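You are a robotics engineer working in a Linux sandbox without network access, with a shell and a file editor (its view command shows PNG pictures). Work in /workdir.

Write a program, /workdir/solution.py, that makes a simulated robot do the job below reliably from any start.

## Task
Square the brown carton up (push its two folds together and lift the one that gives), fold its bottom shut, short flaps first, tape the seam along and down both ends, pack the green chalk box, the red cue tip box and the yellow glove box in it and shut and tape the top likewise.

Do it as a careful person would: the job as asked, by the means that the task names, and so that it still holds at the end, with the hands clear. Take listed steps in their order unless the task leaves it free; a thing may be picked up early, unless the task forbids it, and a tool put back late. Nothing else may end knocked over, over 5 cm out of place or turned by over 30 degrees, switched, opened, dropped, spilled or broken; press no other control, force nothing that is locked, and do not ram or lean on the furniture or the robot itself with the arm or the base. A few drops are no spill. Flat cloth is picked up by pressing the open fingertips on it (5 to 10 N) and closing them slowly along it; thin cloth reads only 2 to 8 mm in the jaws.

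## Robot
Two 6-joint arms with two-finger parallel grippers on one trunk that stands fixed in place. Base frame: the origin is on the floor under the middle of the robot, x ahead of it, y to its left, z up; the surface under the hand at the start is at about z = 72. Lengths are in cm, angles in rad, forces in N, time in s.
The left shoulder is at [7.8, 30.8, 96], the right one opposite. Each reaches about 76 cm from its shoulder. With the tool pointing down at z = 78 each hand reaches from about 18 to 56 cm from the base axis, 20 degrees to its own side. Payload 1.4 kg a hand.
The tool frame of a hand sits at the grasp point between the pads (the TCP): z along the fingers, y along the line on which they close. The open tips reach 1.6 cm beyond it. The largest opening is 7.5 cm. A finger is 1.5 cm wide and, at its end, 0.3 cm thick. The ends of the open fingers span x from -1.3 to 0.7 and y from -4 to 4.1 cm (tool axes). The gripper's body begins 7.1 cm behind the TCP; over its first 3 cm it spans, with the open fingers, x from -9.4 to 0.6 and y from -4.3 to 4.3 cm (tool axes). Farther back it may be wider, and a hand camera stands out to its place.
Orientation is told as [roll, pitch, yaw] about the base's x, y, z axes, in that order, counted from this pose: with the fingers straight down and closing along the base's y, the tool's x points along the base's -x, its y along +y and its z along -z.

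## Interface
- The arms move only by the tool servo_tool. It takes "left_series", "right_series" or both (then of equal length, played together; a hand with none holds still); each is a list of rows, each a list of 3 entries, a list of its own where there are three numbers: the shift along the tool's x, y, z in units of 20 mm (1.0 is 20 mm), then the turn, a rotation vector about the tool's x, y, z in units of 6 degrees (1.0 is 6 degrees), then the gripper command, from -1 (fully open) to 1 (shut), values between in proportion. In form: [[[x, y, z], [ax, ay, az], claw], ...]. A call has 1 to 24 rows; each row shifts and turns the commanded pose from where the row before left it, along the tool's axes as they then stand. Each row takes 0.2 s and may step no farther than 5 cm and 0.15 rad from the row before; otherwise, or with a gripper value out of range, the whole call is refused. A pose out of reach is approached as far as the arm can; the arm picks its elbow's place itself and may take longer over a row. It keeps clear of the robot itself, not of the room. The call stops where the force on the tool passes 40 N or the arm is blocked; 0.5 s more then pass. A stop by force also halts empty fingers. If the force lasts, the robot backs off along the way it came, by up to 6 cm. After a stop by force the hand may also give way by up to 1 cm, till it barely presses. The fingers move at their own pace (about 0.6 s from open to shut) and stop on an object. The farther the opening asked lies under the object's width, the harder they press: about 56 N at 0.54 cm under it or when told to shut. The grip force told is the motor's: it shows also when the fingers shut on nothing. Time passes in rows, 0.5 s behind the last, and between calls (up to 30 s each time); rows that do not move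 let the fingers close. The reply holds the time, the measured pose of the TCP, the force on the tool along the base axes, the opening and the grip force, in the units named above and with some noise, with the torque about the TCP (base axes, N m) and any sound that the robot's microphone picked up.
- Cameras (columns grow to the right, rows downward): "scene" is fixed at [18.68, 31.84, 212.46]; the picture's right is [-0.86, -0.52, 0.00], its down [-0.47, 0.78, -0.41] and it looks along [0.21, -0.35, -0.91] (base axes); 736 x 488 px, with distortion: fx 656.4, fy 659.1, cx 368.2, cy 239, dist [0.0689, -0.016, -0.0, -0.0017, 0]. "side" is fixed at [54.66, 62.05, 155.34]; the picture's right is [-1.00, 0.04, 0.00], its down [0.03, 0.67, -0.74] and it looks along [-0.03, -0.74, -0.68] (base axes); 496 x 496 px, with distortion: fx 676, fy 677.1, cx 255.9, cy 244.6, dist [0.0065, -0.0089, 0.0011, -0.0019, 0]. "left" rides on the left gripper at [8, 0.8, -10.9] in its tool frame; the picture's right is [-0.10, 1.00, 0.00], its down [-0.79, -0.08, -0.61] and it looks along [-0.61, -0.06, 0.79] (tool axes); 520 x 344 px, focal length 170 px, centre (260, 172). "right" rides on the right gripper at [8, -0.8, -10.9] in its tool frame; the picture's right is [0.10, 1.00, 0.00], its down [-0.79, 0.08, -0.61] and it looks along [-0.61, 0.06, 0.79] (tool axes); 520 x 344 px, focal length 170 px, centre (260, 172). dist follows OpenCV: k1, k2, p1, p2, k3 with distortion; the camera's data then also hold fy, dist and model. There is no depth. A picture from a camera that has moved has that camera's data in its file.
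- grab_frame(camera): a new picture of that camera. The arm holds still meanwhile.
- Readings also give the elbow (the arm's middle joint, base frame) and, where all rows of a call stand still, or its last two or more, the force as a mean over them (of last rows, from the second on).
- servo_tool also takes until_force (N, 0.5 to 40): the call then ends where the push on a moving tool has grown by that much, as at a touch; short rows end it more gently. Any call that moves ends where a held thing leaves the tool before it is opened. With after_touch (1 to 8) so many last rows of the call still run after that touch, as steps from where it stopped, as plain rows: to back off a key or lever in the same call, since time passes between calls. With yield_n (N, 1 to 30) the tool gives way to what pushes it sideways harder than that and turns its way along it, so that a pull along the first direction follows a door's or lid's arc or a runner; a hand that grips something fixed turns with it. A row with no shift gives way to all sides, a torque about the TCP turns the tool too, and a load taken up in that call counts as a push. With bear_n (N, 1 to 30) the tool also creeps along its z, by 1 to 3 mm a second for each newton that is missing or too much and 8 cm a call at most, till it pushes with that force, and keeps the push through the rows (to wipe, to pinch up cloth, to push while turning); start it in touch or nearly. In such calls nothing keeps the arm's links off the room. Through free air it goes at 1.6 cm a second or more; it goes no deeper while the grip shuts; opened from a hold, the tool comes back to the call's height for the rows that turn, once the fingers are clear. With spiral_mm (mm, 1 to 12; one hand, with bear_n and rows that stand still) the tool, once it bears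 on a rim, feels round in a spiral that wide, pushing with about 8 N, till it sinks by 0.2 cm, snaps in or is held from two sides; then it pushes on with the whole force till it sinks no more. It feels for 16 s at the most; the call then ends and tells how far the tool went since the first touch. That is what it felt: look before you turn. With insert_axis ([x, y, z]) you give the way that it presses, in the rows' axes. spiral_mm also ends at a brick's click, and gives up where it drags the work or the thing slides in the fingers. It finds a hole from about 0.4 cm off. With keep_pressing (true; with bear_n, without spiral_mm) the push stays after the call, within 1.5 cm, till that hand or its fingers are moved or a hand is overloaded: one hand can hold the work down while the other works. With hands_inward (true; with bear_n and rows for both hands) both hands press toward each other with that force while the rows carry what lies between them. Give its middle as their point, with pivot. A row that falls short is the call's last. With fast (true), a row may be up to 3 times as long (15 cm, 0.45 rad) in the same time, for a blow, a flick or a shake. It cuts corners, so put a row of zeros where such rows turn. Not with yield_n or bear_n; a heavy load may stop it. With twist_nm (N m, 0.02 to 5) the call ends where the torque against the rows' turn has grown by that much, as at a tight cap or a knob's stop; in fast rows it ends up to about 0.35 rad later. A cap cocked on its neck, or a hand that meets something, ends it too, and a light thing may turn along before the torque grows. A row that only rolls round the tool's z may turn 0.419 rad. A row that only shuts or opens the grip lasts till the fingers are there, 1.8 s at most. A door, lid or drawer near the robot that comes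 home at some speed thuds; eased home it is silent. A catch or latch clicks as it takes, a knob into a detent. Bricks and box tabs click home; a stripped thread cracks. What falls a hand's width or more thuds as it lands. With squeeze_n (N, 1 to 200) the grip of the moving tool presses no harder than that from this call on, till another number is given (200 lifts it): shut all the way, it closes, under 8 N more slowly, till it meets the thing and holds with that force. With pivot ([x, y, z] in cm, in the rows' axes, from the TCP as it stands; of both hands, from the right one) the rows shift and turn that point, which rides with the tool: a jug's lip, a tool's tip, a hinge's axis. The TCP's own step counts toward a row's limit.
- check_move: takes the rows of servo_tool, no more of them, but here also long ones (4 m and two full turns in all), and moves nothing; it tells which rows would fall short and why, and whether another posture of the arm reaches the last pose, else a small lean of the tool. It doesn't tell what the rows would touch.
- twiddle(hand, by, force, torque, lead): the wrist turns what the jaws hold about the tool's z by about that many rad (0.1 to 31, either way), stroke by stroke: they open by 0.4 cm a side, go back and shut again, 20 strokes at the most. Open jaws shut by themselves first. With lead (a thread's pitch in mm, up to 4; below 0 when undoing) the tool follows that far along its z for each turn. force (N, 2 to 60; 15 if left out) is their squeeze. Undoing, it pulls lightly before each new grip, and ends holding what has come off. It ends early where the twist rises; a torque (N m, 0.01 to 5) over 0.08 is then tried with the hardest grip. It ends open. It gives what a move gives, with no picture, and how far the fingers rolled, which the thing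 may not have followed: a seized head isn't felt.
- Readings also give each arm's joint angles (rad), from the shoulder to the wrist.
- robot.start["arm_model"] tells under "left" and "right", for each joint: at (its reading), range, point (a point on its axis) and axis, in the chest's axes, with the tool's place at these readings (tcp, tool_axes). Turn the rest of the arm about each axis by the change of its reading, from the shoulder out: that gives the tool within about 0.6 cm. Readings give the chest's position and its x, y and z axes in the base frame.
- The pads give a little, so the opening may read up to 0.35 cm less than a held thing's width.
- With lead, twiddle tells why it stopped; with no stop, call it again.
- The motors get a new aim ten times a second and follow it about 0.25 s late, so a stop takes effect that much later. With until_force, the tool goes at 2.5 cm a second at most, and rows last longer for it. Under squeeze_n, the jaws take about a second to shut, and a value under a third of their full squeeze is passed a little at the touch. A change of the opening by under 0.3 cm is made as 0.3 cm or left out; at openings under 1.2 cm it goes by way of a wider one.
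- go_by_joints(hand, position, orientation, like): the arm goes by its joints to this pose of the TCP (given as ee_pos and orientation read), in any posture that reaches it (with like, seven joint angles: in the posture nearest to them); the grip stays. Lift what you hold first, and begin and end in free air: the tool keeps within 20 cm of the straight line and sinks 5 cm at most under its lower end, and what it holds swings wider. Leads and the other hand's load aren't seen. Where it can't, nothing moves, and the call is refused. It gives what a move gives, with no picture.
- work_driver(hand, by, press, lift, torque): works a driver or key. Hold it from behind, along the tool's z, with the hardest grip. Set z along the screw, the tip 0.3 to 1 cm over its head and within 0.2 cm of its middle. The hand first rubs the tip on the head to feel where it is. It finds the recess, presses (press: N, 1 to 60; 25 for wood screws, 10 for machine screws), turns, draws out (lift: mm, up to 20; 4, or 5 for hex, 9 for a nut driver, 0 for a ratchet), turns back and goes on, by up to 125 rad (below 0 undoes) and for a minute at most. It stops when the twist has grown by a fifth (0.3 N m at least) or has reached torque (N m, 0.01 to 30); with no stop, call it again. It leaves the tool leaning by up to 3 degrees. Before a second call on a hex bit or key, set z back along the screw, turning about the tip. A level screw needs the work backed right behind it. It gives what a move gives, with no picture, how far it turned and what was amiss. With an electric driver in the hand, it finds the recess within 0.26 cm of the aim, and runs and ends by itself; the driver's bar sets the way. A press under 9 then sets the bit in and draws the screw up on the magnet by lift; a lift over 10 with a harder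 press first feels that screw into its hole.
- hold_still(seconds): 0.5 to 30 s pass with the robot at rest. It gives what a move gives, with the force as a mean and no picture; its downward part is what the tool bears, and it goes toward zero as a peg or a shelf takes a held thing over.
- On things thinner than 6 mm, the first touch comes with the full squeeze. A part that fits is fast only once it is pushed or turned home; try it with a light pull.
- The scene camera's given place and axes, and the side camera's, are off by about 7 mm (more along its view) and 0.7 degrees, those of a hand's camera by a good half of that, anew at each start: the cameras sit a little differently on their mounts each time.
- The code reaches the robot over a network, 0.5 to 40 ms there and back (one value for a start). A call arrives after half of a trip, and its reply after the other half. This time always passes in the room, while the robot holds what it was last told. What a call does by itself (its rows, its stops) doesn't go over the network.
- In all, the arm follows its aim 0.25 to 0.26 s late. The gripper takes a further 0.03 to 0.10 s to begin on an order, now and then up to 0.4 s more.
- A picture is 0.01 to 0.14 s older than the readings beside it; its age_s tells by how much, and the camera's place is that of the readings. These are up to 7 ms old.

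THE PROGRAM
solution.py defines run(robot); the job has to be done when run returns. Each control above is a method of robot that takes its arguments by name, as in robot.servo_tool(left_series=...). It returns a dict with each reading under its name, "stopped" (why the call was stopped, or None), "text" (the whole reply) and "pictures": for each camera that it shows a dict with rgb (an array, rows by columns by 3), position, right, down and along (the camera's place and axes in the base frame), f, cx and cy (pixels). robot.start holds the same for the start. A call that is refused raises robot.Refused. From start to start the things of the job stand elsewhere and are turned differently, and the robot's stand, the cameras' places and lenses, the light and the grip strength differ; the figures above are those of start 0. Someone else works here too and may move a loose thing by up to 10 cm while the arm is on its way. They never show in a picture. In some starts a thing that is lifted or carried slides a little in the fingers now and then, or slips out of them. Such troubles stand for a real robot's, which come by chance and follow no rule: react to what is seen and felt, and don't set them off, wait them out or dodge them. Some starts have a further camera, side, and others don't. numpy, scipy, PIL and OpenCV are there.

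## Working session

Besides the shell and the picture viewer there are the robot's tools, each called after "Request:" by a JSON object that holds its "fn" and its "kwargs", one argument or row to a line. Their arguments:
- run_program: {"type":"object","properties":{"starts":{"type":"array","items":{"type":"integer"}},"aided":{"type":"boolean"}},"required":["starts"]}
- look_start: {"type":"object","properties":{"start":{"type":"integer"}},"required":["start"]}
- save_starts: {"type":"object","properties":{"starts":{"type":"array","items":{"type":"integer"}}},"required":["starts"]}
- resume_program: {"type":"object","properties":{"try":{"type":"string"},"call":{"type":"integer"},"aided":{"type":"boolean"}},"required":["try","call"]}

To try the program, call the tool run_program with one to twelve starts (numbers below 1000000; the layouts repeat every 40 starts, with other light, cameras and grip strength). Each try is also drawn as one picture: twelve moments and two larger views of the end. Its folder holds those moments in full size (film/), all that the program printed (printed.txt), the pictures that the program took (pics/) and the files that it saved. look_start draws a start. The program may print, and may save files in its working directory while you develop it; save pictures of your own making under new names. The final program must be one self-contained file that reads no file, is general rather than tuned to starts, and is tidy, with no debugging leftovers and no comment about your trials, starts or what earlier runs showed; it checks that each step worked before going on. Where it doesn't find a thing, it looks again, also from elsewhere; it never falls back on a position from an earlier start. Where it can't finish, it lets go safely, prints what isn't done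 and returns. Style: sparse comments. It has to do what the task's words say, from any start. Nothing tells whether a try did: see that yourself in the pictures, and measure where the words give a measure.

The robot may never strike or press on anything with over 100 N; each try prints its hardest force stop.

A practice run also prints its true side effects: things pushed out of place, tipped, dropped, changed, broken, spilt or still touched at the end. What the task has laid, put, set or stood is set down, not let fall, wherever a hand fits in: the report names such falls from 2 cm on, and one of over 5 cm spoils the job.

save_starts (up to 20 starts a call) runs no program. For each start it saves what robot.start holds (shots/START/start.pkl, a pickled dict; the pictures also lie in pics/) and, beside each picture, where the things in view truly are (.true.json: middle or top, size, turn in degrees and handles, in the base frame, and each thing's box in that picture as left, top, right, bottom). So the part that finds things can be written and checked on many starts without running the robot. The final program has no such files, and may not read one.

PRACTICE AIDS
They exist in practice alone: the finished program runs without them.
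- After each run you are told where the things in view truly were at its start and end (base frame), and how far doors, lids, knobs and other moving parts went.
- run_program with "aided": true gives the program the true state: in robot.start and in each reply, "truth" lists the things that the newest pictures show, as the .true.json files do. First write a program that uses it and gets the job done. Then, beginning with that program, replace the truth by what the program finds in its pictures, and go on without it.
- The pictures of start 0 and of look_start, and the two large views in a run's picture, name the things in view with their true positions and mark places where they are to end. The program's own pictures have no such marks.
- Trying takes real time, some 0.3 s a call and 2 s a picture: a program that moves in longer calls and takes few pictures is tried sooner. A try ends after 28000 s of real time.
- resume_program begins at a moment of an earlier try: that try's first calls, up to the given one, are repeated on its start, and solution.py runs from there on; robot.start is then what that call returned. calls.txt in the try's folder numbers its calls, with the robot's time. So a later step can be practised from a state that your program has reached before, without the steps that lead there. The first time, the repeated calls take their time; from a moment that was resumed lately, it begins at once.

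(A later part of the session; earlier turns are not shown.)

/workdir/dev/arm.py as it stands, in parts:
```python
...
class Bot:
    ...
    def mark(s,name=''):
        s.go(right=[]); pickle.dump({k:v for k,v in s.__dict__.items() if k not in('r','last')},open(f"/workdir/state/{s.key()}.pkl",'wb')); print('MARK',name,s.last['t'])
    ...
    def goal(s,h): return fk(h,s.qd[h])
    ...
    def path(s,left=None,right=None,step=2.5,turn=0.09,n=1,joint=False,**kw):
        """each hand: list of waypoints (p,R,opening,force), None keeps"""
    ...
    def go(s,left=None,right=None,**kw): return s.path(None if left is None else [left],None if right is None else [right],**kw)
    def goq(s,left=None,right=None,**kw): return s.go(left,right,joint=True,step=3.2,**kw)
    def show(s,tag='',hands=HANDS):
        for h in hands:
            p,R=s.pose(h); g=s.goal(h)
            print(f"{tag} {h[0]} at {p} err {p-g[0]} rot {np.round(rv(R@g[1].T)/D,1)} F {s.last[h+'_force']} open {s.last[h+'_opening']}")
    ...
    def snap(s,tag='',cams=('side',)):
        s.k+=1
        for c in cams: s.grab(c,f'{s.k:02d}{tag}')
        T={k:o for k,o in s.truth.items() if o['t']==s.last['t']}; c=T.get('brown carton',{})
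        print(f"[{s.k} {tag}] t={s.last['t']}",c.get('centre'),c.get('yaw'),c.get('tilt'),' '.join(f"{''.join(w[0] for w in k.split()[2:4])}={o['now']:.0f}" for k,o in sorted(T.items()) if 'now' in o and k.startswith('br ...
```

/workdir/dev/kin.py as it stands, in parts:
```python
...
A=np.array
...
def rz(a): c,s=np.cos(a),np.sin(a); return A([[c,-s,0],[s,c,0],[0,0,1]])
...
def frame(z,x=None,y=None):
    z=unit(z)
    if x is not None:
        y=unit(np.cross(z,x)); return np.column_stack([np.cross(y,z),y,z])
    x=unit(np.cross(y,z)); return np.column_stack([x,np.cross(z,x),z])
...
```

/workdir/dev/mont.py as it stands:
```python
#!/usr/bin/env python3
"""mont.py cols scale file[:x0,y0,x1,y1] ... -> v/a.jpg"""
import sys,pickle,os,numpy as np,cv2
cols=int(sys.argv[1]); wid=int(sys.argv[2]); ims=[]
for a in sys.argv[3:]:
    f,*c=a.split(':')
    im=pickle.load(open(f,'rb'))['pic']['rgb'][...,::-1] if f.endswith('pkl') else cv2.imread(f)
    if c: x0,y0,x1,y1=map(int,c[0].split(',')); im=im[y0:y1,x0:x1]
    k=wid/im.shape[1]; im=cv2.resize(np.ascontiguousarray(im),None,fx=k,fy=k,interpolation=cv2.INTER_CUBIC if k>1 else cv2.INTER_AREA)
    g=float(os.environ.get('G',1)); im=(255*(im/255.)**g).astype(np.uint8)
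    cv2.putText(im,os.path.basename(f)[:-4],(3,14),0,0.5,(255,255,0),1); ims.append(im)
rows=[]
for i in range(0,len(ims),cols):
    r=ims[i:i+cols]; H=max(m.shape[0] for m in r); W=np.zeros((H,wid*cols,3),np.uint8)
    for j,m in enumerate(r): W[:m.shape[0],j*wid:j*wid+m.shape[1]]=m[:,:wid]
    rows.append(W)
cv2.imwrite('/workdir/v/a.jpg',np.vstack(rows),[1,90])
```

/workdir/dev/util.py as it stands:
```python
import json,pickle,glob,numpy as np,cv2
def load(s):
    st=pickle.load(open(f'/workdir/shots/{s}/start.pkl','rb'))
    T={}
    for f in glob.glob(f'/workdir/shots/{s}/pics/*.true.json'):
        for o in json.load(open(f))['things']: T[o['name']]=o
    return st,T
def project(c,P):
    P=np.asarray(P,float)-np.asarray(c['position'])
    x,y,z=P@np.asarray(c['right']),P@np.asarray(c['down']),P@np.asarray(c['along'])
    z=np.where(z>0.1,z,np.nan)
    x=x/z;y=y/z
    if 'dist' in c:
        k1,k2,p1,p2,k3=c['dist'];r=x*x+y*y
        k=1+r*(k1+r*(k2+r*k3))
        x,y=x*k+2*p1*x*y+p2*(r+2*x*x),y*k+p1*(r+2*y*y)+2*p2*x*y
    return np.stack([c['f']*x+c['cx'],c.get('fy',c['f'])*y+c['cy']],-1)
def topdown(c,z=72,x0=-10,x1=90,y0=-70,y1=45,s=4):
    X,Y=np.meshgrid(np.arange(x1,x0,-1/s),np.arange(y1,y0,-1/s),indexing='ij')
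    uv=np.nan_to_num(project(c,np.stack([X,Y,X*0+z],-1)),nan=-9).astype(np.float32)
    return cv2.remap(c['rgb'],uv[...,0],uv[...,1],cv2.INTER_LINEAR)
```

Request:
{"fn": "resume_program", "kwargs": {
  "try": "011_start2",
  "call": 4,
  "aided": true
}}

```text
start 2: the program ran to its end; ended at 16 s after 14 calls; force stops 0; side effects: parcel is still touched; picture: runs/012_start2/film.png
truly, at the start (base frame, cm): brown carton middle [49.1, -1.1, 72.2], turned -135.0 degrees; green chalk box middle [50.1, 25.5, 73.4], turned 30.0 degrees; brown carton inside top [46.0, 2.1, 79.8], turned -135.0 degrees; red cue tip box middle [65.9, 17.1, 73.5], turned -142.0 degrees; yellow glove box middle [70.9, 5.9, 73.7], turned -83.0 degrees; brown carton back bottom flap middle [32.3, -5.4, 73.1], turned to 0.0 degrees (shut 90.0, open 0.0); brown carton left bottom flap middle [45.6, 7.4, 72.8], turned to 0.0 degrees (shut 90.0, open 0.0); brown carton right bottom flap middle [30.1, -8.1, 72.4], turned to -0.0 degrees (shut 90.0, open 0.0); brown carton front bottom flap middle [42.9, 5.2, 72.2], turned to 0.0 degrees (shut 90.0, open 0.0); brown carton back wall middle [38.5, -11.7, 73.1], turned to 178.0 degrees (shut 90.0, open 0.0); red tape gun middle [19.7, -24.6, 74.9], turned -45.0 degrees; brown carton left wall middle [51.6, 1.4, 72.8], turned to 2.0 degrees (shut 90.0, open 0.0); brown carton back top flap middle [44.8, -17.9, 73.1], turned to 0.0 degrees (shut 90.0, open 0.0); brown carton front top flap middle [55.4, -7.3, 72.2], turned to 0.0 degrees (shut 90.0, open 0.0); brown carton left top flap middle [57.6, -4.6, 72.8], turned to 0.0 degrees (shut 90.0, open 0.0)
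truly, at the end (base frame, cm): brown carton middle [49.4, -0.9, 72.2], turned -135.0 degrees; green chalk box middle [50.1, 25.5, 73.4], turned 30.0 degrees; brown carton inside top [46.2, 2.3, 79.8], turned -135.0 degrees; red cue tip box middle [65.9, 17.1, 73.5], turned -142.0 degrees; yellow glove box middle [70.9, 5.9, 73.7], turned -83.0 degrees; brown carton left wall middle [51.8, 1.6, 72.8], turned to 2.0 degrees (shut 90.0, open 0.0); brown carton back wall middle [38.8, -11.5, 73.1], turned to 178.0 degrees (shut 90.0, open 0.0); brown carton left bottom flap middle [45.8, 7.6, 72.8], turned to 0.0 degrees (shut 90.0, open 0.0); brown carton left top flap middle [57.9, -4.4, 72.8], turned to 0.0 degrees (shut 90.0, open 0.0); red tape gun middle [19.7, -24.6, 74.9], turned -45.0 degrees; brown carton right bottom flap middle [30.3, -8.0, 72.4], turned to -0.0 degrees (shut 90.0, open 0.0); brown carton back top flap middle [45.1, -17.8, 73.1], turned to 0.0 degrees (shut 90.0, open 0.0); brown carton front bottom flap middle [43.1, 5.4, 72.2], turned to 0.0 degrees (shut 90.0, open 0.0); brown carton front top flap middle [55.7, -7.2, 72.2], turned to 0.0 degrees (shut 90.0, open 0.0); brown carton back bottom flap middle [32.5, -5.2, 73.1], turned to 0.0 degrees (shut 90.0, open 0.0); carton leaflet middle [67.8, -30.3, 85.3], turned -135.0 degrees
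truly, parts that move: brown carton back bottom flap turns from 90 (shut) to 0 (open) degrees: 0 at the start, 0 to 0 on the way, 0 at the end; brown carton left bottom flap turns from 90 (shut) to 0 (open) degrees: 0 at the start, 0 to 0 on the way, 0 at the end; brown carton right bottom flap turns from 90 (shut) to 0 (open) degrees: -0 at the start, -0 to -0 on the way, -0 at the end; brown carton front bottom flap turns from 90 (shut) to 0 (open) degrees: 0 at the start, 0 to 0 on the way, 0 at the end; brown carton back wall turns from 90 (shut) to 0 (open) degrees: 178 at the start, 178 to 178 on the way, 178 at the end; brown carton left wall turns from 90 (shut) to 0 (open) degrees: 2 at the start, 2 to 2 on the way, 2 at the end; brown carton back top flap turns from 90 (shut) to 0 (open) degrees: 0 at the start, 0 to 0 on the way, 0 at the end; brown carton front top flap turns from 90 (shut) to 0 (open) degrees: 0 at the start, 0 to 0 on the way, 0 at the end
1.  -2.  -0.4] F [-10.8, -11.0, 3.7] open 0.0
22 l at [56.24  6.8  73.53] err [-1.22 -1.64 -0.04] rot [-1.1  1.2 -1.4] F [22.0, 13.2, 0.0] open 0.0
22 r at [ 31.65 -19.04  73.96] err [1.21 0.66 0.15] rot [ 1.2 -2.4 -0.4] F [-16.5, -15.5, 4.9] open 0.0
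26 l at [56.14  6.62 73.52] err [-1.32 -1.82 -0.05] rot [-1.3  1.4 -1.6] F [13.9, 17.9, -0.1] open 0.0
26 r at [ 31.74 -18.98  73.97] err [1.3  0.72 0.16] rot [ 1.3 -2.5 -0.4] F [-18.1, -17.9, 4.2] open 0.0
[1 ] t=11.9 [49.6, -0.5, 72.2] -134.0 0 bb=0 bt=0 bw=178 fb=0 ft=0 lb=0 lt=0 lw=2 rb=-0
STOP stopped in row 1 (right hand): the arm was blocked (hand on something outside); the commanded pose is now the measured one
29 l at [56.89  7.61 73.55] err [0. 0. 0.] rot [0. 0. 0.] F [1.3, 1.2, -1.1] open 0.0
29 r at [ 31.22 -19.34  73.91] err [0. 0. 0.] rot [0. 0. 0.] F [-1.1, -1.3, -0.3] open 0.0
[2 ] t=12.7 [49.6, -0.6, 72.2] -134.0 0 bb=0 bt=0 bw=178 fb=0 ft=0 lb=0 lt=0 lw=2 rb=-0
up l at [56.87  7.55 73.54] err [-0.02 -0.06 -0.01] rot [ 0.  -0.  -0.2] F [-0.4, 1.4, 1.0] open 0.0
up r at [ 31.05 -19.45  74.53] err [-0.18 -0.11 -0.38] rot [-0.2  0.3 -0. ] F [-0.4, 0.7, -4.5] open 0.0
[3 ] t=13.5 [49.5, -0.7, 72.3] -135.0 1 bb=0 bt=0 bw=178 fb=0 ft=0 lb=0 lt=0 lw=2 rb=-0
up l at [56.81  7.41 73.53] err [-0.08 -0.21 -0.02] rot [ 0.  -0.  -0.4] F [-0.1, 1.1, 0.5] open 0.0
up r at [ 31.56 -19.28  75.67] err [ 0.34  0.05 -0.24] rot [ 0.1 -0.7  0. ] F [-0.6, 0.0, -3.1] open 0.0
[4 ] t=14.2 [49.4, -0.9, 72.2] -135.0 0 bb=0 bt=0 bw=178 fb=0 ft=-0 lb=0 lt=0 lw=2 rb=-0
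up l at [56.79  7.37 73.53] err [-0.1  -0.25 -0.02] rot [ 0.  -0.  -0.4] F [-0.8, 1.3, 0.4] open 0.0
up r at [ 31.56 -19.27  76.75] err [ 0.34  0.06 -0.16] rot [ 0.1 -0.9  0. ] F [-0.2, -1.2, -3.4] open 0.0
[5 ] t=15.0 [49.4, -0.9, 72.2] -135.0 0 bb=0 bt=0 bw=178 fb=0 ft=0 lb=0 lt=0 lw=2 rb=-0
up l at [56.79  7.36 73.53] err [-0.1  -0.26 -0.02] rot [ 0.  -0.  -0.4] F [-0.2, 1.5, -0.3] open 0.0
up r at [ 31.47 -19.36  77.67] err [ 0.25 -0.02 -0.25] rot [ 0.1 -0.9  0. ] F [-0.6, 0.4, -3.4] open 0.0
[6 ] t=15.8 [49.4, -0.9, 72.2] -135.0 0 bb=0 bt=0 bw=178 fb=0 ft=0 lb=0 lt=0 lw=2 rb=-0
{'name': 'brown carton left wall', 'centre': [51.8, 1.6, 72.8], 'moves': 'turns', 'axis': [-0.71, 0.71, 0.0], 'pivot': [46.5, -3.7, 72.9], 'now': 2.0, 'shut_open': [90.0, 0.0], 't': 15.8} {'name': 'brown carton back wall', 'centre': [38.8, -11.5, 73.1], 'moves': 'turns', 'axis': [-0.71, 0.71, 0.0], 'pivot': [31.0, -19.3, 72.9], 'now': 178.0, 'shut_open': [90.0, 0.0], 't': 15.8}
```

```bash
cd /workdir
cat > solution.py <<'EOF'
import sys,os,time
sys.path.insert(0,'/workdir/dev')
from arm import *
def run(robot):
    b=Bot(robot)
    c=A([49.1,-1.1,72.]); e=rz(-135*D)@[1,0,0]; t=np.cross(Z,e)
    def tip(p,R): return p-R@[-0.1,0,1.6]
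    RL=frame(-Z+0.5*t,x=-t); RR=frame(-Z-0.75*e,x=-t)
    hold=c+2*e+1.2*Z; near=c+25.8*e+5.05*t+0.7*Z
    b.goq(left=(tip(hold+8*Z,RL),RL,0),right=(tip(near+6*t+1.5*e+8*Z,RR),RR,0))
    b.go(left=[tip(hold,RL),None,None,-6*Z],right=[tip(near+6*t+1.5*e-0.9*Z,RR)],step=1.5); b.show('down')
    b.go(right=[tip(near+6*t-.3*e-0.9*Z,RR),None,None,-3*e],step=1); b.show('at'); b.snap(cams=('side','right'))
    b.mark()
    for a in (10,20,30,45):
        b.go(right=[tip(near+6*(t*np.cos(a*D)+Z*np.sin(a*D))-.3*e-.7*Z,RR)],step=.7); b.show(a); b.snap()
    b.go(right=[b.goal('right')[0]+3*e,None,None,0*Z]); b.snap()
    robot.hold_still(seconds=5); b.go(right=[]); b.snap()
EOF
```

```text
(no output)
```

Request:
{"fn": "run_program", "kwargs": {
  "starts": [2],
  "aided": true
}}

```text
start 2: the program ran to its end; ended at 19 s after 19 calls; force stops 2, the hardest at 40 N; side effects: none; picture: runs/013_start2/film.png
truly, at the start (base frame, cm): brown carton middle [49.1, -1.1, 72.2], turned -135.0 degrees; green chalk box middle [50.1, 25.5, 73.4], turned 30.0 degrees; brown carton inside top [46.0, 2.1, 79.8], turned -135.0 degrees; red cue tip box middle [65.9, 17.1, 73.5], turned -142.0 degrees; yellow glove box middle [70.9, 5.9, 73.7], turned -83.0 degrees; brown carton back bottom flap middle [32.3, -5.4, 73.1], turned to 0.0 degrees (shut 90.0, open 0.0); brown carton left bottom flap middle [45.6, 7.4, 72.8], turned to 0.0 degrees (shut 90.0, open 0.0); brown carton right bottom flap middle [30.1, -8.1, 72.4], turned to -0.0 degrees (shut 90.0, open 0.0); brown carton front bottom flap middle [42.9, 5.2, 72.2], turned to 0.0 degrees (shut 90.0, open 0.0); brown carton back wall middle [38.5, -11.7, 73.1], turned to 178.0 degrees (shut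 90.0, open 0.0); red tape gun middle [19.7, -24.6, 74.9], turned -45.0 degrees; brown carton left wall middle [51.6, 1.4, 72.8], turned to 2.0 degrees (shut 90.0, open 0.0); brown carton back top flap middle [44.8, -17.9, 73.1], turned to 0.0 degrees (shut 90.0, open 0.0); brown carton front top flap middle [55.4, -7.3, 72.2], turned to 0.0 degrees (shut 90.0, open 0.0); brown carton left top flap middle [57.6, -4.6, 72.8], turned to 0.0 degrees (shut 90.0, open 0.0)
truly, at the end (base frame, cm): brown carton middle [49.2, -1.1, 72.2], turned -135.0 degrees; green chalk box middle [50.1, 25.5, 73.4], turned 30.0 degrees; brown carton inside top [46.0, 2.1, 79.8], turned -135.0 degrees; red cue tip box middle [65.9, 17.1, 73.5], turned -142.0 degrees; yellow glove box middle [70.9, 5.9, 73.7], turned -83.0 degrees; brown carton left wall middle [51.6, 1.4, 72.8], turned to 2.0 degrees (shut 90.0, open 0.0); brown carton front bottom flap middle [42.9, 5.2, 72.2], turned to 0.1 degrees (shut 90.0, open 0.0); brown carton left bottom flap middle [45.6, 7.4, 72.8], turned to 0.0 degrees (shut 90.0, open 0.0); brown carton front top flap middle [55.5, -7.3, 72.2], turned to -0.0 degrees (shut 90.0, open 0.0); brown carton right top flap middle [42.2, -20.2, 72.4], turned to 0.1 degrees (shut 90.0, open 0.0); brown carton left top flap middle [57.7, -4.6, 72.8], turned to 0.0 degrees (shut 90.0, open 0.0); brown carton back wall middle [38.6, -11.7, 73.1], turned to 178.0 degrees (shut 90.0, open 0.0); red tape gun middle [19.7, -24.6, 74.9], turned -45.0 degrees; brown carton back bottom flap middle [32.3, -5.4, 73.1], turned to 0.0 degrees (shut 90.0, open 0.0); brown carton right wall middle [36.1, -14.2, 72.4], turned to 2.0 degrees (shut 90.0, open 0.0); brown carton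 back top flap middle [44.9, -18.0, 73.1], turned to -0.9 degrees (shut 90.0, open 0.0)
truly, parts that move: brown carton back bottom flap turns from 90 (shut) to 0 (open) degrees: 0 at the start, 0 to 0 on the way, 0 at the end; brown carton left bottom flap turns from 90 (shut) to 0 (open) degrees: 0 at the start, 0 to 0 on the way, 0 at the end; brown carton right bottom flap turns from 90 (shut) to 0 (open) degrees: -0 at the start, -0 to -0 on the way, -0 at the end; brown carton front bottom flap turns from 90 (shut) to 0 (open) degrees: 0 at the start, 0 to 0.1 on the way, 0.1 at the end; brown carton back wall turns from 90 (shut) to 0 (open) degrees: 178 at the start, 178 to 178 on the way, 178 at the end; brown carton left wall turns from 90 (shut) to 0 (open) degrees: 2 at the start, 2 to 2 on the way, 2 at the end; brown carton back top flap turns from 90 (shut) to 0 (open) degrees: 0 at the start, -0.9 to 0 on the way, -0.9 at the end; brown carton front top flap turns from 90 (shut) to 0 (open) degrees: 0 at the start, 0 to 0 on the way, -0 at the end
STOP stopped in row 6 (right hand): the force on the tool passed its limit at 40 N (the readings are from after the stop); the commanded pose is now the measured one
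down l at [45.37 -0.98 74.93] err [0. 0. 0.] rot [0. 0. 0.] F [0.2, 0.1, 3.0] open 0.0
down r at [ 36.39 -28.66  73.89] err [0. 0. 0.] rot [0. 0. 0.] F [-0.6, 1.1, -1.2] open 0.0
STOP stopped in row 3 (right hand): the force on the tool passed its limit at 40 N (the readings are from after the stop); the commanded pose is now the measured one
at l at [45.38 -0.95 74.98] err [0.02 0.03 0.05] rot [-0.  0. -0.] F [-1.3, 1.4, 1.4] open 0.0
at r at [ 37.13 -28.41  73.78] err [0. 0. 0.] rot [0. 0. 0.] F [-0.2, -0.2, 0.2] open 0.0
[1 ] t=6.7 [49.1, -1.1, 72.2] -135.0 0 bb=0 bt=0 bw=178 fb=0 ft=0 lb=0 lt=0 lw=2 rb=-0 rt=-0 rw=2
MARK  7.5
10 l at [45.37 -0.93 74.97] err [0.01 0.05 0.04] rot [-0.  0. -0.] F [-1.6, 1.5, 0.4] open 0.0
10 r at [ 37.46 -27.39  73.91] err [-0.61  0.09 -0.41] rot [0.1 0.7 0.3] F [-2.3, -1.4, -3.0] open 0.0
[2 ] t=8.6 [49.1, -1.1, 72.2] -135.0 0 bb=0 bt=0 bw=178 fb=0 ft=0 lb=0 lt=0 lw=2 rt=-0 rw=2
20 l at [45.39 -0.93 74.98] err [0.02 0.05 0.05] rot [-0.  -0.  -0.1] F [-0.7, 0.8, 0.2] open 0.0
20 r at [ 37.53 -27.38  74.89] err [-0.35 -0.09 -0.44] rot [-0.5  0.5  0.2] F [2.8, -1.4, -4.1] open 0.0
[3 ] t=9.6 [49.2, -1.1, 72.2] -135.0 0 bb=0 bt=-1 bw=178 fb=0 ft=0 lb=0 lt=0 lw=2 rt=0 rw=2
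30 l at [45.39 -0.93 74.98] err [0.02 0.05 0.05] rot [-0.  -0.  -0.1] F [-1.6, 0.2, -0.1] open 0.0
30 r at [ 37.34 -27.06  75.93] err [-0.23 -0.07 -0.35] rot [-0.4  0.5  0.2] F [4.0, -2.4, -4.5] open 0.0
[4 ] t=10.6 [49.2, -1.1, 72.2] -135.0 0 bb=0 bt=-1 bw=178 fb=0 ft=-0 lb=0 lt=0 lw=2 rt=0 rw=2
45 l at [45.4  -0.93 74.98] err [0.03 0.05 0.05] rot [-0.  -0.  -0.1] F [-1.5, 0.0, 0.3] open 0.0
45 r at [ 36.72 -26.31  77.24] err [-0.17 -0.   -0.28] rot [-0.1  0.4  0.2] F [3.4, -3.0, -3.8] open 0.0
[5 ] t=11.8 [49.2, -1.1, 72.2] -135.0 0 bb=0 bt=-1 bw=178 fb=0 ft=-0 lb=0 lt=0 lw=2 rt=0 rw=2
[6 ] t=12.8 [49.2, -1.1, 72.2] -135.0 0 bb=0 bt=-1 bw=178 fb=0 ft=-0 lb=0 lt=0 lw=2 rt=0 rw=2
[7 ] t=19.1 [49.2, -1.1, 72.2] -135.0 0 bb=0 bt=-1 bw=178 fb=0 ft=-0 lb=0 lt=0 lw=2 rt=0 rw=2
```

```bash
cd /workdir; python3 dev/mont.py 2 600 runs/013_start2/01_side.pkl:80,60,380,300 runs/013_start2/01_right.pkl
```

```text
(no output)
```

View /workdir/v/a.jpg

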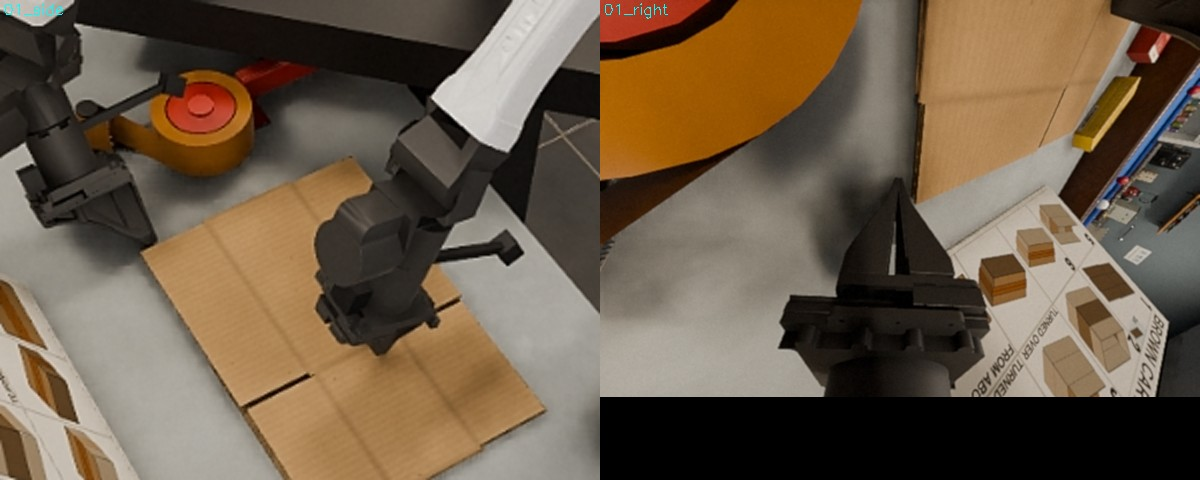

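```bash
cd /workdir
cat > solution.py <<'EOF'
import sys,os,time
sys.path.insert(0,'/workdir/dev')
from arm import *
def run(robot):
    b=Bot(robot)
    c=A([49.1,-1.1,72.]); e=rz(-135*D)@[1,0,0]; t=np.cross(Z,e)
    def tip(p,R): return p-R@[-0.1,0,1.6]
    RL=frame(-Z+0.5*t,x=-t); RR=frame(-Z-0.1*e,x=-t)
    hold=c+2*e+1.4*Z; near=c+25.8*e+5.05*t+1.1*Z
    b.goq(left=(tip(hold+5*Z,RL),RL,0),right=(tip(near+6*t+1.5*e+5*Z,RR),RR,0))
    b.go(left=[tip(hold+.5*Z,RL)],right=[tip(near+6*t+1.5*e-0.5*Z,RR)],step=.7)
    b.go(left=[tip(hold,RL),None,None,-6*Z],right=[tip(near+6*t-.5*e-0.5*Z,RR),None,None,-2.5*e],step=.5); b.show('at'); b.snap(cams=('side','right'))
    b.mark()
    for a in (10,20,35,50,65):
        b.go(right=[tip(near+6*(t*np.cos(a*D)+Z*np.sin(a*D))-.5*e-.5*Z,RR)],step=.7); b.show(a,['right']); b.snap()
    b.go(right=[b.goal('right')[0]+3*e,None,None,0*Z]); b.snap()
    robot.hold_still(seconds=5); b.go(right=[]); b.snap()
EOF
```

```text
(no output)
```

Request:
{"fn": "run_program", "kwargs": {
  "starts": [2],
  "aided": true
}}

```text
start 2: the program ran to its end; ended at 20 s after 21 calls; force stops 0; side effects: parcel left is still touched; picture: runs/014_start2/film.png
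truly, at the start (base frame, cm): brown carton middle [49.1, -1.1, 72.2], turned -135.0 degrees; green chalk box middle [50.1, 25.5, 73.4], turned 30.0 degrees; brown carton inside top [46.0, 2.1, 79.8], turned -135.0 degrees; red cue tip box middle [65.9, 17.1, 73.5], turned -142.0 degrees; yellow glove box middle [70.9, 5.9, 73.7], turned -83.0 degrees; brown carton back bottom flap middle [32.3, -5.4, 73.1], turned to 0.0 degrees (shut 90.0, open 0.0); brown carton left bottom flap middle [45.6, 7.4, 72.8], turned to 0.0 degrees (shut 90.0, open 0.0); brown carton right bottom flap middle [30.1, -8.1, 72.4], turned to -0.0 degrees (shut 90.0, open 0.0); brown carton front bottom flap middle [42.9, 5.2, 72.2], turned to 0.0 degrees (shut 90.0, open 0.0); brown carton back wall middle [38.5, -11.7, 73.1], turned to 178.0 degrees (shut 90.0, open 0.0); red tape gun middle [19.7, -24.6, 74.9], turned -45.0 degrees; brown carton left wall middle [51.6, 1.4, 72.8], turned to 2.0 degrees (shut 90.0, open 0.0); brown carton back top flap middle [44.8, -17.9, 73.1], turned to 0.0 degrees (shut 90.0, open 0.0); brown carton front top flap middle [55.4, -7.3, 72.2], turned to 0.0 degrees (shut 90.0, open 0.0); brown carton left top flap middle [57.6, -4.6, 72.8], turned to 0.0 degrees (shut 90.0, open 0.0)
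truly, at the end (base frame, cm): brown carton middle [49.2, -1.0, 72.2], turned -135.0 degrees; green chalk box middle [50.1, 25.5, 73.4], turned 30.0 degrees; brown carton inside top [46.1, 2.1, 79.8], turned -135.0 degrees; red cue tip box middle [65.9, 17.1, 73.5], turned -142.0 degrees; yellow glove box middle [70.9, 5.9, 73.7], turned -83.0 degrees; brown carton left wall middle [51.7, 1.5, 72.8], turned to 2.0 degrees (shut 90.0, open 0.0); brown carton front bottom flap middle [42.9, 5.2, 72.2], turned to 0.0 degrees (shut 90.0, open 0.0); brown carton left bottom flap middle [45.7, 7.4, 72.8], turned to 0.0 degrees (shut 90.0, open 0.0); brown carton front top flap middle [55.5, -7.3, 72.2], turned to 0.0 degrees (shut 90.0, open 0.0); brown carton left top flap middle [57.7, -4.5, 72.8], turned to 0.0 degrees (shut 90.0, open 0.0); brown carton right top flap middle [42.3, -20.2, 72.4], turned to -0.1 degrees (shut 90.0, open 0.0); brown carton back wall middle [38.7, -11.7, 73.1], turned to 178.0 degrees (shut 90.0, open 0.0); red tape gun middle [19.7, -24.6, 74.9], turned -45.0 degrees; brown carton right wall middle [36.2, -14.2, 72.4], turned to 2.0 degrees (shut 90.0, open 0.0); brown carton back top flap middle [45.0, -17.9, 73.1], turned to -0.9 degrees (shut 90.0, open 0.0); brown carton back bottom flap middle [32.4, -5.5, 73.1], turned to 0.0 degrees (shut 90.0, open 0.0)
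truly, parts that move: brown carton back bottom flap turns from 90 (shut) to 0 (open) degrees: 0 at the start, 0 to 0 on the way, 0 at the end; brown carton left bottom flap turns from 90 (shut) to 0 (open) degrees: 0 at the start, 0 to 0 on the way, 0 at the end; brown carton right bottom flap turns from 90 (shut) to 0 (open) degrees: -0 at the start, -0 to -0 on the way, -0 at the end; brown carton front bottom flap turns from 90 (shut) to 0 (open) degrees: 0 at the start, 0 to 0 on the way, 0 at the end; brown carton back wall turns from 90 (shut) to 0 (open) degrees: 178 at the start, 178 to 178 on the way, 178 at the end; brown carton left wall turns from 90 (shut) to 0 (open) degrees: 2 at the start, 2 to 2 on the way, 2 at the end; brown carton back top flap turns from 90 (shut) to 0 (open) degrees: 0 at the start, -0.9 to 0.5 on the way, -0.9 at the end; brown carton front top flap turns from 90 (shut) to 0 (open) degrees: 0 at the start, 0 to 0 on the way, 0 at the end
at l at [46.52 -1.9  74.75] err [-0.59  0.04 -0.04] rot [ 0.6  0.8 -0.5] F [0.8, -1.2, 9.4] open 0.0
at r at [ 38.74 -27.27  74.41] err [-0.1  -0.43  0.22] rot [-0.2  0.1  0. ] F [-7.8, -3.5, 3.6] open 0.0
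[1 ] t=6.2 [49.2, -1.0, 72.2] -135.0 0 bb=0 bt=0 bw=178 fb=0 ft=0 lb=0 lt=0 lw=2 rb=-0 rt=-0 rw=2
MARK  7.0
10 r at [ 38.8  -27.24  74.6 ] err [ 0.02 -0.46 -0.64] rot [-0.5  0.1 -0.4] F [-1.1, -4.5, -4.6] open 0.0
[2 ] t=8.0 [49.2, -1.0, 72.2] -135.0 0 bb=0 bt=-0 bw=178 fb=0 ft=0 lb=0 lt=0 lw=2 rt=-0 rw=2
20 r at [ 39.23 -26.33  76.08] err [ 0.64  0.26 -0.16] rot [ 0.4 -1.3 -0.3] F [2.8, -1.7, -3.3] open 0.0
[3 ] t=8.9 [49.2, -1.0, 72.2] -135.0 0 bb=0 bt=-1 bw=178 fb=0 ft=0 lb=0 lt=0 lw=2 rt=-0 rw=2
35 r at [ 39.46 -25.56  77.58] err [ 1.38  0.52 -0.05] rot [ 1.1 -2.6 -0.1] F [6.3, -2.0, -3.6] open 0.0
[4 ] t=10.1 [49.2, -1.0, 72.2] -135.0 0 bb=0 bt=-1 bw=178 fb=0 ft=0 lb=0 lt=0 lw=2 rt=-0 rw=2
50 r at [ 38.64 -24.8   78.72] err [ 1.31  0.53 -0.07] rot [ 1.3 -2.4  0. ] F [5.8, -1.4, -2.3] open 0.0
[5 ] t=11.2 [49.2, -1.0, 72.2] -135.0 0 bb=0 bt=-1 bw=178 fb=0 ft=0 lb=0 lt=0 lw=2 rt=-0 rw=2
65 r at [ 37.65 -23.77  79.68] err [1.26 0.62 0.05] rot [ 1.5 -2.6 -0.1] F [5.6, -1.3, -2.1] open 0.0
[6 ] t=12.4 [49.2, -1.0, 72.2] -135.0 0 bb=0 bt=-1 bw=178 fb=0 ft=0 lb=0 lt=0 lw=2 rt=-0 rw=2
[7 ] t=13.4 [49.2, -1.0, 72.2] -135.0 0 bb=0 bt=-1 bw=178 fb=0 ft=0 lb=0 lt=0 lw=2 rt=-0 rw=2
[8 ] t=19.7 [49.2, -1.0, 72.2] -135.0 0 bb=0 bt=-1 bw=178 fb=0 ft=0 lb=0 lt=0 lw=2 rt=-0 rw=2
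```

```bash
cd /workdir
cat > solution.py <<'EOF'
import sys,os,time
sys.path.insert(0,'/workdir/dev')
from arm import *
def run(robot):
    b=Bot(robot)
    c=A([49.1,-1.1,72.]); e=rz(-135*D)@[1,0,0]; t=np.cross(Z,e)
    def tip(p,R): return p-R@[-0.1,0,1.6]
    RL=frame(-Z+0.1*t,x=e); RR=frame(-Z-0.3*e-0.1*t,x=e)
    pl=c+8*e-12.7*t+0.6*Z; pr=c+8*e+12.7*t+.6*Z
    b.goq(left=(tip(pl-2*t+5*Z,RL),RL,0),right=(tip(pr+2*t+5*Z,RR),RR,0))
    b.go(left=[tip(pl-2*t,RL)],right=[tip(pr+2*t,RR)],step=.7)
    b.go(left=[tip(pl,RL),None,None,8*t],right=[tip(pr,RR),None,None,-8*t],step=.5); b.show('at'); b.snap(cams=('side','right','left'))
    b.mark()
    for a in (1,2,3,5):
        b.go(left=[tip(pl+a*Z,RL)],right=[tip(pr+a*Z,RR)],step=.7); b.show(a); b.snap()
    b.mark()
    b.go(left=[tip(pl+1*Z,RL)],right=[tip(pr+1*Z,RR)],step=.7); b.snap()
    b.go(left=[tip(pl+Z-2*t,RL),None,None,0*t],right=[tip(pr+Z+2*t,RR),None,None,0*t]); b.snap()
EOF
```

```text
(no output)
```

Request:
{"fn": "run_program", "kwargs": {
  "starts": [2],
  "aided": true
}}

```text
start 2: the program ran to its end; ended at 16 s after 20 calls; force stops 0; side effects: none; picture: runs/015_start2/film.png
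truly, at the start (base frame, cm): brown carton middle [49.1, -1.1, 72.2], turned -135.0 degrees; green chalk box middle [50.1, 25.5, 73.4], turned 30.0 degrees; brown carton inside top [46.0, 2.1, 79.8], turned -135.0 degrees; red cue tip box middle [65.9, 17.1, 73.5], turned -142.0 degrees; yellow glove box middle [70.9, 5.9, 73.7], turned -83.0 degrees; brown carton back bottom flap middle [32.3, -5.4, 73.1], turned to 0.0 degrees (shut 90.0, open 0.0); brown carton left bottom flap middle [45.6, 7.4, 72.8], turned to 0.0 degrees (shut 90.0, open 0.0); brown carton right bottom flap middle [30.1, -8.1, 72.4], turned to -0.0 degrees (shut 90.0, open 0.0); brown carton front bottom flap middle [42.9, 5.2, 72.2], turned to 0.0 degrees (shut 90.0, open 0.0); brown carton back wall middle [38.5, -11.7, 73.1], turned to 178.0 degrees (shut 90.0, open 0.0); red tape gun middle [19.7, -24.6, 74.9], turned -45.0 degrees; brown carton left wall middle [51.6, 1.4, 72.8], turned to 2.0 degrees (shut 90.0, open 0.0); brown carton back top flap middle [44.8, -17.9, 73.1], turned to 0.0 degrees (shut 90.0, open 0.0); brown carton front top flap middle [55.4, -7.3, 72.2], turned to 0.0 degrees (shut 90.0, open 0.0); brown carton left top flap middle [57.6, -4.6, 72.8], turned to 0.0 degrees (shut 90.0, open 0.0)
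truly, at the end (base frame, cm): brown carton middle [46.0, 2.5, 72.2], turned -140.0 degrees; green chalk box middle [50.1, 25.5, 73.4], turned 30.0 degrees; brown carton inside top [43.2, 5.9, 79.8], turned -140.0 degrees; red cue tip box middle [65.9, 17.1, 73.5], turned -142.0 degrees; yellow glove box middle [70.9, 5.9, 73.7], turned -83.0 degrees; brown carton back bottom flap middle [28.8, -0.3, 73.1], turned to 0.2 degrees (shut 90.0, open 0.0); brown carton front bottom flap middle [40.3, 9.3, 72.2], turned to 0.0 degrees (shut 90.0, open 0.0); brown carton back wall middle [34.5, -7.1, 73.1], turned to 178.0 degrees (shut 90.0, open 0.0); brown carton back top flap middle [40.2, -13.9, 73.1], turned to 0.4 degrees (shut 90.0, open 0.0); brown carton left bottom flap middle [43.3, 11.3, 72.8], turned to 0.0 degrees (shut 90.0, open 0.0); brown carton front top flap middle [51.7, -4.3, 72.2], turned to -0.0 degrees (shut 90.0, open 0.0); brown carton left wall middle [48.7, 4.7, 72.8], turned to 2.0 degrees (shut 90.0, open 0.0); brown carton left top flap middle [54.1, -1.8, 72.8], turned to 0.0 degrees (shut 90.0, open 0.0); brown carton right top flap middle [37.2, -15.9, 72.4], turned to -0.1 degrees (shut 90.0, open 0.0); carton leaflet middle [67.8, -30.3, 85.3], turned -135.0 degrees; red tape gun middle [19.7, -24.6, 74.9], turned -45.0 degrees
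truly, parts that move: brown carton back bottom flap turns from 90 (shut) to 0 (open) degrees: 0 at the start, 0 to 0.2 on the way, 0.2 at the end; brown carton left bottom flap turns from 90 (shut) to 0 (open) degrees: 0 at the start, 0 to 0 on the way, 0 at the end; brown carton right bottom flap turns from 90 (shut) to 0 (open) degrees: -0 at the start, -0 to -0 on the way, -0 at the end; brown carton front bottom flap turns from 90 (shut) to 0 (open) degrees: 0 at the start, 0 to 0 on the way, 0 at the end; brown carton back wall turns from 90 (shut) to 0 (open) degrees: 178 at the start, 178 to 178 on the way, 178 at the end; brown carton left wall turns from 90 (shut) to 0 (open) degrees: 2 at the start, 2 to 2 on the way, 2 at the end; brown carton back top flap turns from 90 (shut) to 0 (open) degrees: 0 at the start, 0 to 0.5 on the way, 0.4 at the end; brown carton front top flap turns from 90 (shut) to 0 (open) degrees: 0 at the start, 0 to 0 on the way, -0 at the end
at l at [38.9  -1.46 77.05] err [ 4.63 -3.72  2.86] rot [-8.6 -9.6  1.5] F [-5.1, 4.6, 2.8] open 0.0
at r at [ 50.83 -14.94  74.19] err [-1.31  1.29  0.1 ] rot [2.1 3.  0.3] F [11.9, -1.5, 2.7] open 0.0
[1 ] t=7.1 [48.0, 0.5, 72.2] -136.0 0 bb=0 bt=0 bw=178 fb=0 ft=0 lb=0 lt=0 lw=2 rb=-0
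MARK  7.9
1 l at [38.92 -1.64 77.19] err [ 4.64 -3.91  2.  ] rot [-8.9 -9.7  1.6] F [0.1, 0.5, -4.4] open 0.0
1 r at [ 48.09 -13.71  74.32] err [-4.04  2.52 -0.77] rot [3.1 8.6 1.4] F [3.4, -0.3, -2.2] open 0.0
[2 ] t=8.9 [46.3, 2.2, 72.2] -139.0 0 bb=0 bt=0 bw=178 fb=0 ft=-0 lb=0 lt=0 lw=2
2 l at [38.99 -1.71 78.19] err [ 4.72 -3.97  2.  ] rot [-9.  -9.9  1.6] F [0.6, 0.7, -2.9] open 0.0
2 r at [ 47.49 -13.8   74.47] err [-4.65  2.43 -1.63] rot [ 2.9 10.1  1.1] F [2.6, -0.2, -3.9] open 0.0
[3 ] t=9.8 [46.2, 2.4, 72.2] -140.0 0 bb=0 bt=0 bw=178 fb=0 ft=-0 lb=0 lt=0 lw=2
3 l at [38.9  -1.72 79.15] err [ 4.62 -3.98  1.96] rot [-9.  -9.9  1.6] F [0.1, 0.7, -3.5] open 0.0
3 r at [ 47.28 -13.77  75.47] err [-4.86  2.46 -1.62] rot [ 3.2 10.5  1.2] F [0.0, -0.5, -3.8] open 0.0
[4 ] t=10.8 [46.1, 2.5, 72.2] -140.0 0 bb=0 bt=0 bw=178 fb=0 ft=-0 lb=0 lt=0 lw=2
5 l at [38.83 -1.66 81.1 ] err [ 4.55 -3.92  1.91] rot [ -9.1 -10.    1.6] F [1.1, 1.0, -4.0] open 0.0
5 r at [ 47.5  -13.68  77.58] err [-4.64  2.56 -1.52] rot [ 3.3 10.3  1.2] F [0.8, -0.6, -4.1] open 0.0
[5 ] t=12.0 [46.1, 2.5, 72.2] -140.0 0 bb=0 bt=0 bw=178 fb=0 ft=-0 lb=0 lt=0 lw=2
MARK  12.8
[6 ] t=14.5 [46.1, 2.5, 72.2] -140.0 0 bb=0 bt=0 bw=178 fb=0 ft=-0 lb=0 lt=0 lw=2
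[7 ] t=16.3 [46.0, 2.5, 72.2] -140.0 0 bb=0 bt=0 bw=178 fb=0 ft=-0 lb=0 lt=0 lw=2
```

```bash
cd /workdir; cat dev/sfm.py; cat dev/errfit.py; cat runs/005_start2/solution.py; grep -n CAMP -A3 dev/lib.py | head -20
```

```text
import sys; sys.path.insert(0,'/workdir/dev')
from util import *
from kin import *
from scipy.optimize import least_squares
from scipy.sparse import lil_matrix
from scipy.ndimage import map_coordinates, gaussian_filter
np.set_printoptions(precision=2,suppress=True,linewidth=170)
run=sys.argv[1]
F=sorted(glob.glob(run+'/c*_right.pkl'))+sorted(glob.glob(run+'/c*_left.pkl'))
Ds=[pickle.load(open(f,'rb')) for f in F]; N=len(Ds)
C0=A([d['pic']['position'] for d in Ds]); R0=A([rm(rv(np.column_stack([d['pic'][k] for k in('right','down','along')]))) for d in Ds])
f=Ds[0]['pic']['f']; fs=A([d['pic']['f'] for d in Ds]); cc=A([259.5,171.5])
T=Ds[-1]['truth']; fw=A(T['brown carton']['centre']); e=A(T['brown carton back wall']['pivot'])-T['brown carton left wall']['centre']; e[2]=0; e=unit(e); t=np.cross([0,0,1],e); fw[2]=0
sift=cv2.SIFT_create(3000,contrastThreshold=0.02); K=[]
for d in Ds:
    g=cv2.resize(cv2.cvtColor(d['pic']['rgb'],7),None,fx=2,fy=2,interpolation=cv2.INTER_CUBIC); m=np.full(g.shape,255,np.uint8); m[280:,220:820]=0
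    k,de=sift.detectAndCompute(g,m); K.append(((A([x.pt for x in k])+.5)/2-.5,np.sqrt(de/de.sum(1,keepdims=True))))
def ray(i,uv,R): v=np.c_[(uv-cc)/fs[i],np.ones(len(uv))]@R[i].T; return v/np.linalg.norm(v,axis=1,keepdims=True)
M=[]
for i in range(N):
    for j in range(i):
        S=K[i][1]@K[j][1].T; a=S.argmax(1); s=np.sort(S,1)
        ok=(S.argmax(0)[a]==np.arange(len(a)))&(np.sqrt(2-2*s[:,-1].clip(0,1))<0.78*np.sqrt(2-2*s[:,-2].clip(0,1)))
        u,v=K[i][0][ok],K[j][0][a[ok]]
        if len(u)<15: continue
        E,inl=cv2.findEssentialMat((u-cc)/fs[i],(v-cc)/fs[j],np.eye(3),cv2.USAC_MAGSAC,0.999,0.7/f)
        if inl is None or inl.sum()<14: continue
        inl=inl.ravel()>0; M+=[(i,j,*x,*y) for x,y in zip(u[inl],v[inl])]
M=A(M); I,J=M[:,0].astype(int),M[:,1].astype(int); print(len(M),'matches',np.bincount(np.r_[I,J]))
bi=np.c_[(M[:,2:4]-cc)/fs[I,None],np.ones(len(M))]; bj=np.c_[(M[:,4:6]-cc)/fs[J,None],np.ones(len(M))]
bi/=np.linalg.norm(bi,axis=1,keepdims=True); bj/=np.linalg.norm(bj,axis=1,keepdims=True)
card=[]
for d in Ds:
    x=gaussian_filter(d['pic']['rgb'].astype(float),(0.6,0.6,0)); card.append((x[...,0]-x[...,2]))
def pts(Ci):
    P=[];Nn=[]
    for s in np.arange(-10,25.5,1.):
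        for g in(-1,1):
            if min(abs(s-4),abs(s-11))>0.8: P.append([s,12.6*g,73.3-max(0,4-s)*0.035]); Nn.append([0,g,0])
    for y in np.arange(-4.5,5,0.75):
        P+=[[-11.1,y,72.7],[26.1,y,73.25]]; Nn+=[[-1,0,0],[1,0,0]]
    B=np.column_stack([e,t,[0,0,1]]); P=A(P)@B.T+fw; Nn=A(Nn)@B.T
    far=((P-Ci)*Nn).sum(1)>0
    return P[far],Nn[far]
def pr(i,P,C,R): x=(P-C[i])@R[i]; return x[:,:2]/np.maximum(x[:,2:],1)*fs[i]+cc
def cams(x): x=x.reshape(N,6); return C0+x[:,:3],rm(x[:,3:])@R0
x=np.zeros(N*6)
for it,w in enumerate([0,14,10,6,4,3,3]):
    C,R=cams(x); O=[]
    for i in range(N if w else 0):
        P,Nn=pts(C[i]); uv=pr(i,P,C,R); tg=pr(i,P+np.cross(Nn,[0,0,.1]),C,R)-uv; n=tg[:,::-1]*[1,-1]; n/=np.linalg.norm(n,axis=1,keepdims=True)
        n*=np.sign(((pr(i,P+.1*Nn,C,R)-uv)*n).sum(1))[:,None]
        k=np.arange(-w,w+.1,.25); S=uv[:,None]+k[None,:,None]*n[:,None]
        ok=(S.min(1)>1).all(1)&(S.max(1)<[518,342]).all(1)&~((uv[:,1]>140)&(abs(uv[:,0]-260)<150))
        pf=map_coordinates(card[i],[S[...,1],S[...,0]],order=1); g=pf[:,:-4]-pf[:,4:]; a=g.argmax(1); ok&=g.max(1)>18
        O+=[(i,*P[m],*(uv[m]+k[a[m]+2]*n[m]),*n[m]) for m in np.nonzero(ok)[0]]
    O=A(O).reshape(-1,8); OI=O[:,0].astype(int)
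    def res(x):
        C,R=cams(x); a=np.einsum('nij,nj->ni',R[I],bi); b=np.einsum('nij,nj->ni',R[J],bj); d=C[I]-C[J]; d/=np.linalg.norm(d,axis=1,keepdims=True)
        na,nb=np.cross(d,a),np.cross(d,b); r1=(na*b).sum(1)/np.sqrt((na**2).sum(1)+(nb**2).sum(1))*f*2
        y=np.einsum('nji,nj->ni',R[OI],O[:,1:4]-C[OI]); r2=((y[:,:2]/y[:,2:]*fs[OI,None]+cc-O[:,4:6])*O[:,6:8]).sum(1)*2
        return np.r_[r1,r2,(x.reshape(N,6)/[4,4,4,.2,.2,.2]).ravel()]
    sp=lil_matrix((len(M)+len(O)+6*N,6*N),dtype=int)
    for k in range(6):
        sp[np.arange(len(M)),I*6+k]=1; sp[np.arange(len(M)),J*6+k]=1; sp[len(M)+np.arange(len(O)),OI*6+k]=1
    sp[len(M)+len(O)+np.arange(6*N),np.arange(6*N)]=1
    for sc in ([20,5,1] if it==0 else [max(1,w/3)]):
      for _ in range(5):
        r=res(x); Jm=np.zeros((len(r),6*N),np.float32)
        for k in range(6*N):
            y=x.copy(); y[k]+=1e-5; Jm[:,k]=(res(y)-r)/1e-5
        wt=1/(1+(r/sc)**2); wt[-6*N:]=1
        x=x-np.linalg.solve((Jm.T*wt)@Jm,(Jm.T*wt)@r)
    r=res(x); print(it,len(O),np.median(abs(r[:len(M)]))/2,np.median(abs(r[len(M):len(M)+len(O)]))/2 if w else 0)
C,R=cams(x)
pickle.dump([dict(f=F[i],C=C[i],R=R[i],C0=C0[i],R0=R0[i],read=Ds[i]['read'],n=np.bincount(np.r_[I,J],minlength=N)[i]) for i in range(N)],open(run+'/sfm.pkl','wb'))
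for i in range(N):
    h=F[i].split('_')[-1][:-4]; rd=Ds[i]['read']; p,Rt=A(rd[h+'_ee_pos']),ori(rd[h+'_orientation']); dR=R[i]@R0[i].T
    if i%2==0: print(h,'dC',C[i]-C0[i],'dTCP',C[i]+dR@(p-C0[i])-p,'rot',np.degrees(rv(dR)),'tool',np.degrees(Rt.T@rv(dR)))
import sys; sys.path.insert(0,'/workdir/dev')
from util import *
from kin import *
from scipy.optimize import least_squares
np.set_printoptions(precision=2,suppress=True,linewidth=170)
def torques(h,q):
    def U(q):
        p,R,sh,el,wr,W=fk(h,q,True)
        return 9.81*(1.47*(sh[2]+el[2])/2+0.98*(el[2]+wr[2])/2+0.47*wr[2]+0.4*W[2]+0.75*(W+R@[0.8,0,6])[2])/100
    return A([(U(q+1e-4*e)-U(q))/1e-4 for e in np.eye(6)])
for run in sys.argv[1:]:
  S=pickle.load(open(run+'/sfm.pkl','rb'))
  for h in('right','left'):
    D=[s for s in S if s['f'].endswith(h+'.pkl') and s['n']>100]
    for s in D:
        rd=s['read']; s['p'],s['Rt']=A(rd[h+'_ee_pos']),ori(rd[h+'_orientation']); s['q']=np.delete(rd[h+'_joint angles'],2); s['tau']=torques(h,s['q'])
        s['cp']=s['Rt'].T@(s['C0']-s['p']); s['cR']=s['Rt'].T@s['R0']
    print(run,h,len(D),'fk check',np.std([fk(h,s['q'])[0]-s['p'] for s in D],0),np.mean([s['cp'] for s in D],0),np.std([s['cp'] for s in D],0))
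    cp=np.mean([s['cp'] for s in D],0); cR=Rot.from_matrix([s['cR'] for s in D]).mean().as_matrix()
    for mode in (0,1,2):
        def res(x):
            o=[]
            for s in D:
                dq=x[:6]+(mode>0)*x[12:18]*s['tau']+(mode>1)*x[18:24]*np.tanh(s['tau']/0.05)
                p,R=fk(h,s['q']+np.radians(dq)); C=p+R@(cp+x[6:9]); Rc=R@rm(np.radians(x[9:12]))@cR
                o.append(np.r_[(C+x[24:27]-s['C'])/0.2,np.degrees(rv(Rc@s['R'].T))/0.25])
            return np.r_[np.ravel(o),x[:6]/3,x[6:12]/0.4,x[12:24]/2,x[24:27]/0.15]
        r=least_squares(res,np.zeros(27),loss='soft_l1'); x=r.x; o=r.fun[:6*len(D)].reshape(-1,6)*[.2,.2,.2,.25,.25,.25]
        print(' mode',mode,'med',np.median(abs(o),0),'off',x[:6],'mount',x[6:12],'k',x[12:18],'play',x[18:24],x[24:])
    if len(sys.argv)==2:
      for s in D:
        R=s['R']@cR.T@rm(np.radians(x[9:12])).T; p=s['C']-x[24:27]-R@(cp+x[6:9]); print('  q',s['q'],'tau',s['tau'][1:],'dq',np.degrees(ik(h,p,R)[0]-s['q']),s['n'])
import sys,os,time
sys.path.insert(0,'/workdir/dev')
from lib import *
PARK={'left':([30,38,100],rz(0.3)@DOWN),'right':([25,-45,100],rz(-0.6)@DOWN)}
def run(robot):
    b=Bot(robot); rng=np.random.default_rng(1)
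    c=(A(b.truth['brown carton back wall']['centre'])+b.truth['brown carton left wall']['centre'])/2
    L=b.truth.get('carton leaflet',{'centre':[70,-25,0]})['centre']
    b.goq(left=PARK['left'],right=PARK['right']); b.grab('scene','s'); b.grab('side','s')
    for h in ('right','left'):
        k=0
        while k<22:
            q=A([rng.uniform(0,1.3),rng.uniform(-0.4,1.2),rng.uniform(0.6,2.5),rng.uniform(-0.3,1.4),rng.uniform(0.7,2.4),rng.uniform(-1.8,1.8)])
            p,R,sh,el,wr,W=fk(h,q,True); cam=p+R@CAMP[h]
            d=R.T@(c-cam); dist=np.linalg.norm(d)
            if not(86<p[2]<105 and cam[2]>92 and W[2]>95 and min(p[0],cam[0],W[0])>24 and 22<dist<38): continue
            if max((x[0]-L[0]-x[1]+L[1])/1.414 for x in (p,W,cam))>-12: continue
            if unit(d)@unit([-0.25,0,1])<0.93: continue
            b.goq(**{h:(p,R)}); b.go(**{h:[]}); b.grab(h,f'c{k:02d}'); k+=1
        b.goq(**{h:PARK[h]})
64:CAMP={'left':A([8,0.8,-10.9]),'right':A([8,-0.8,-10.9])}
```

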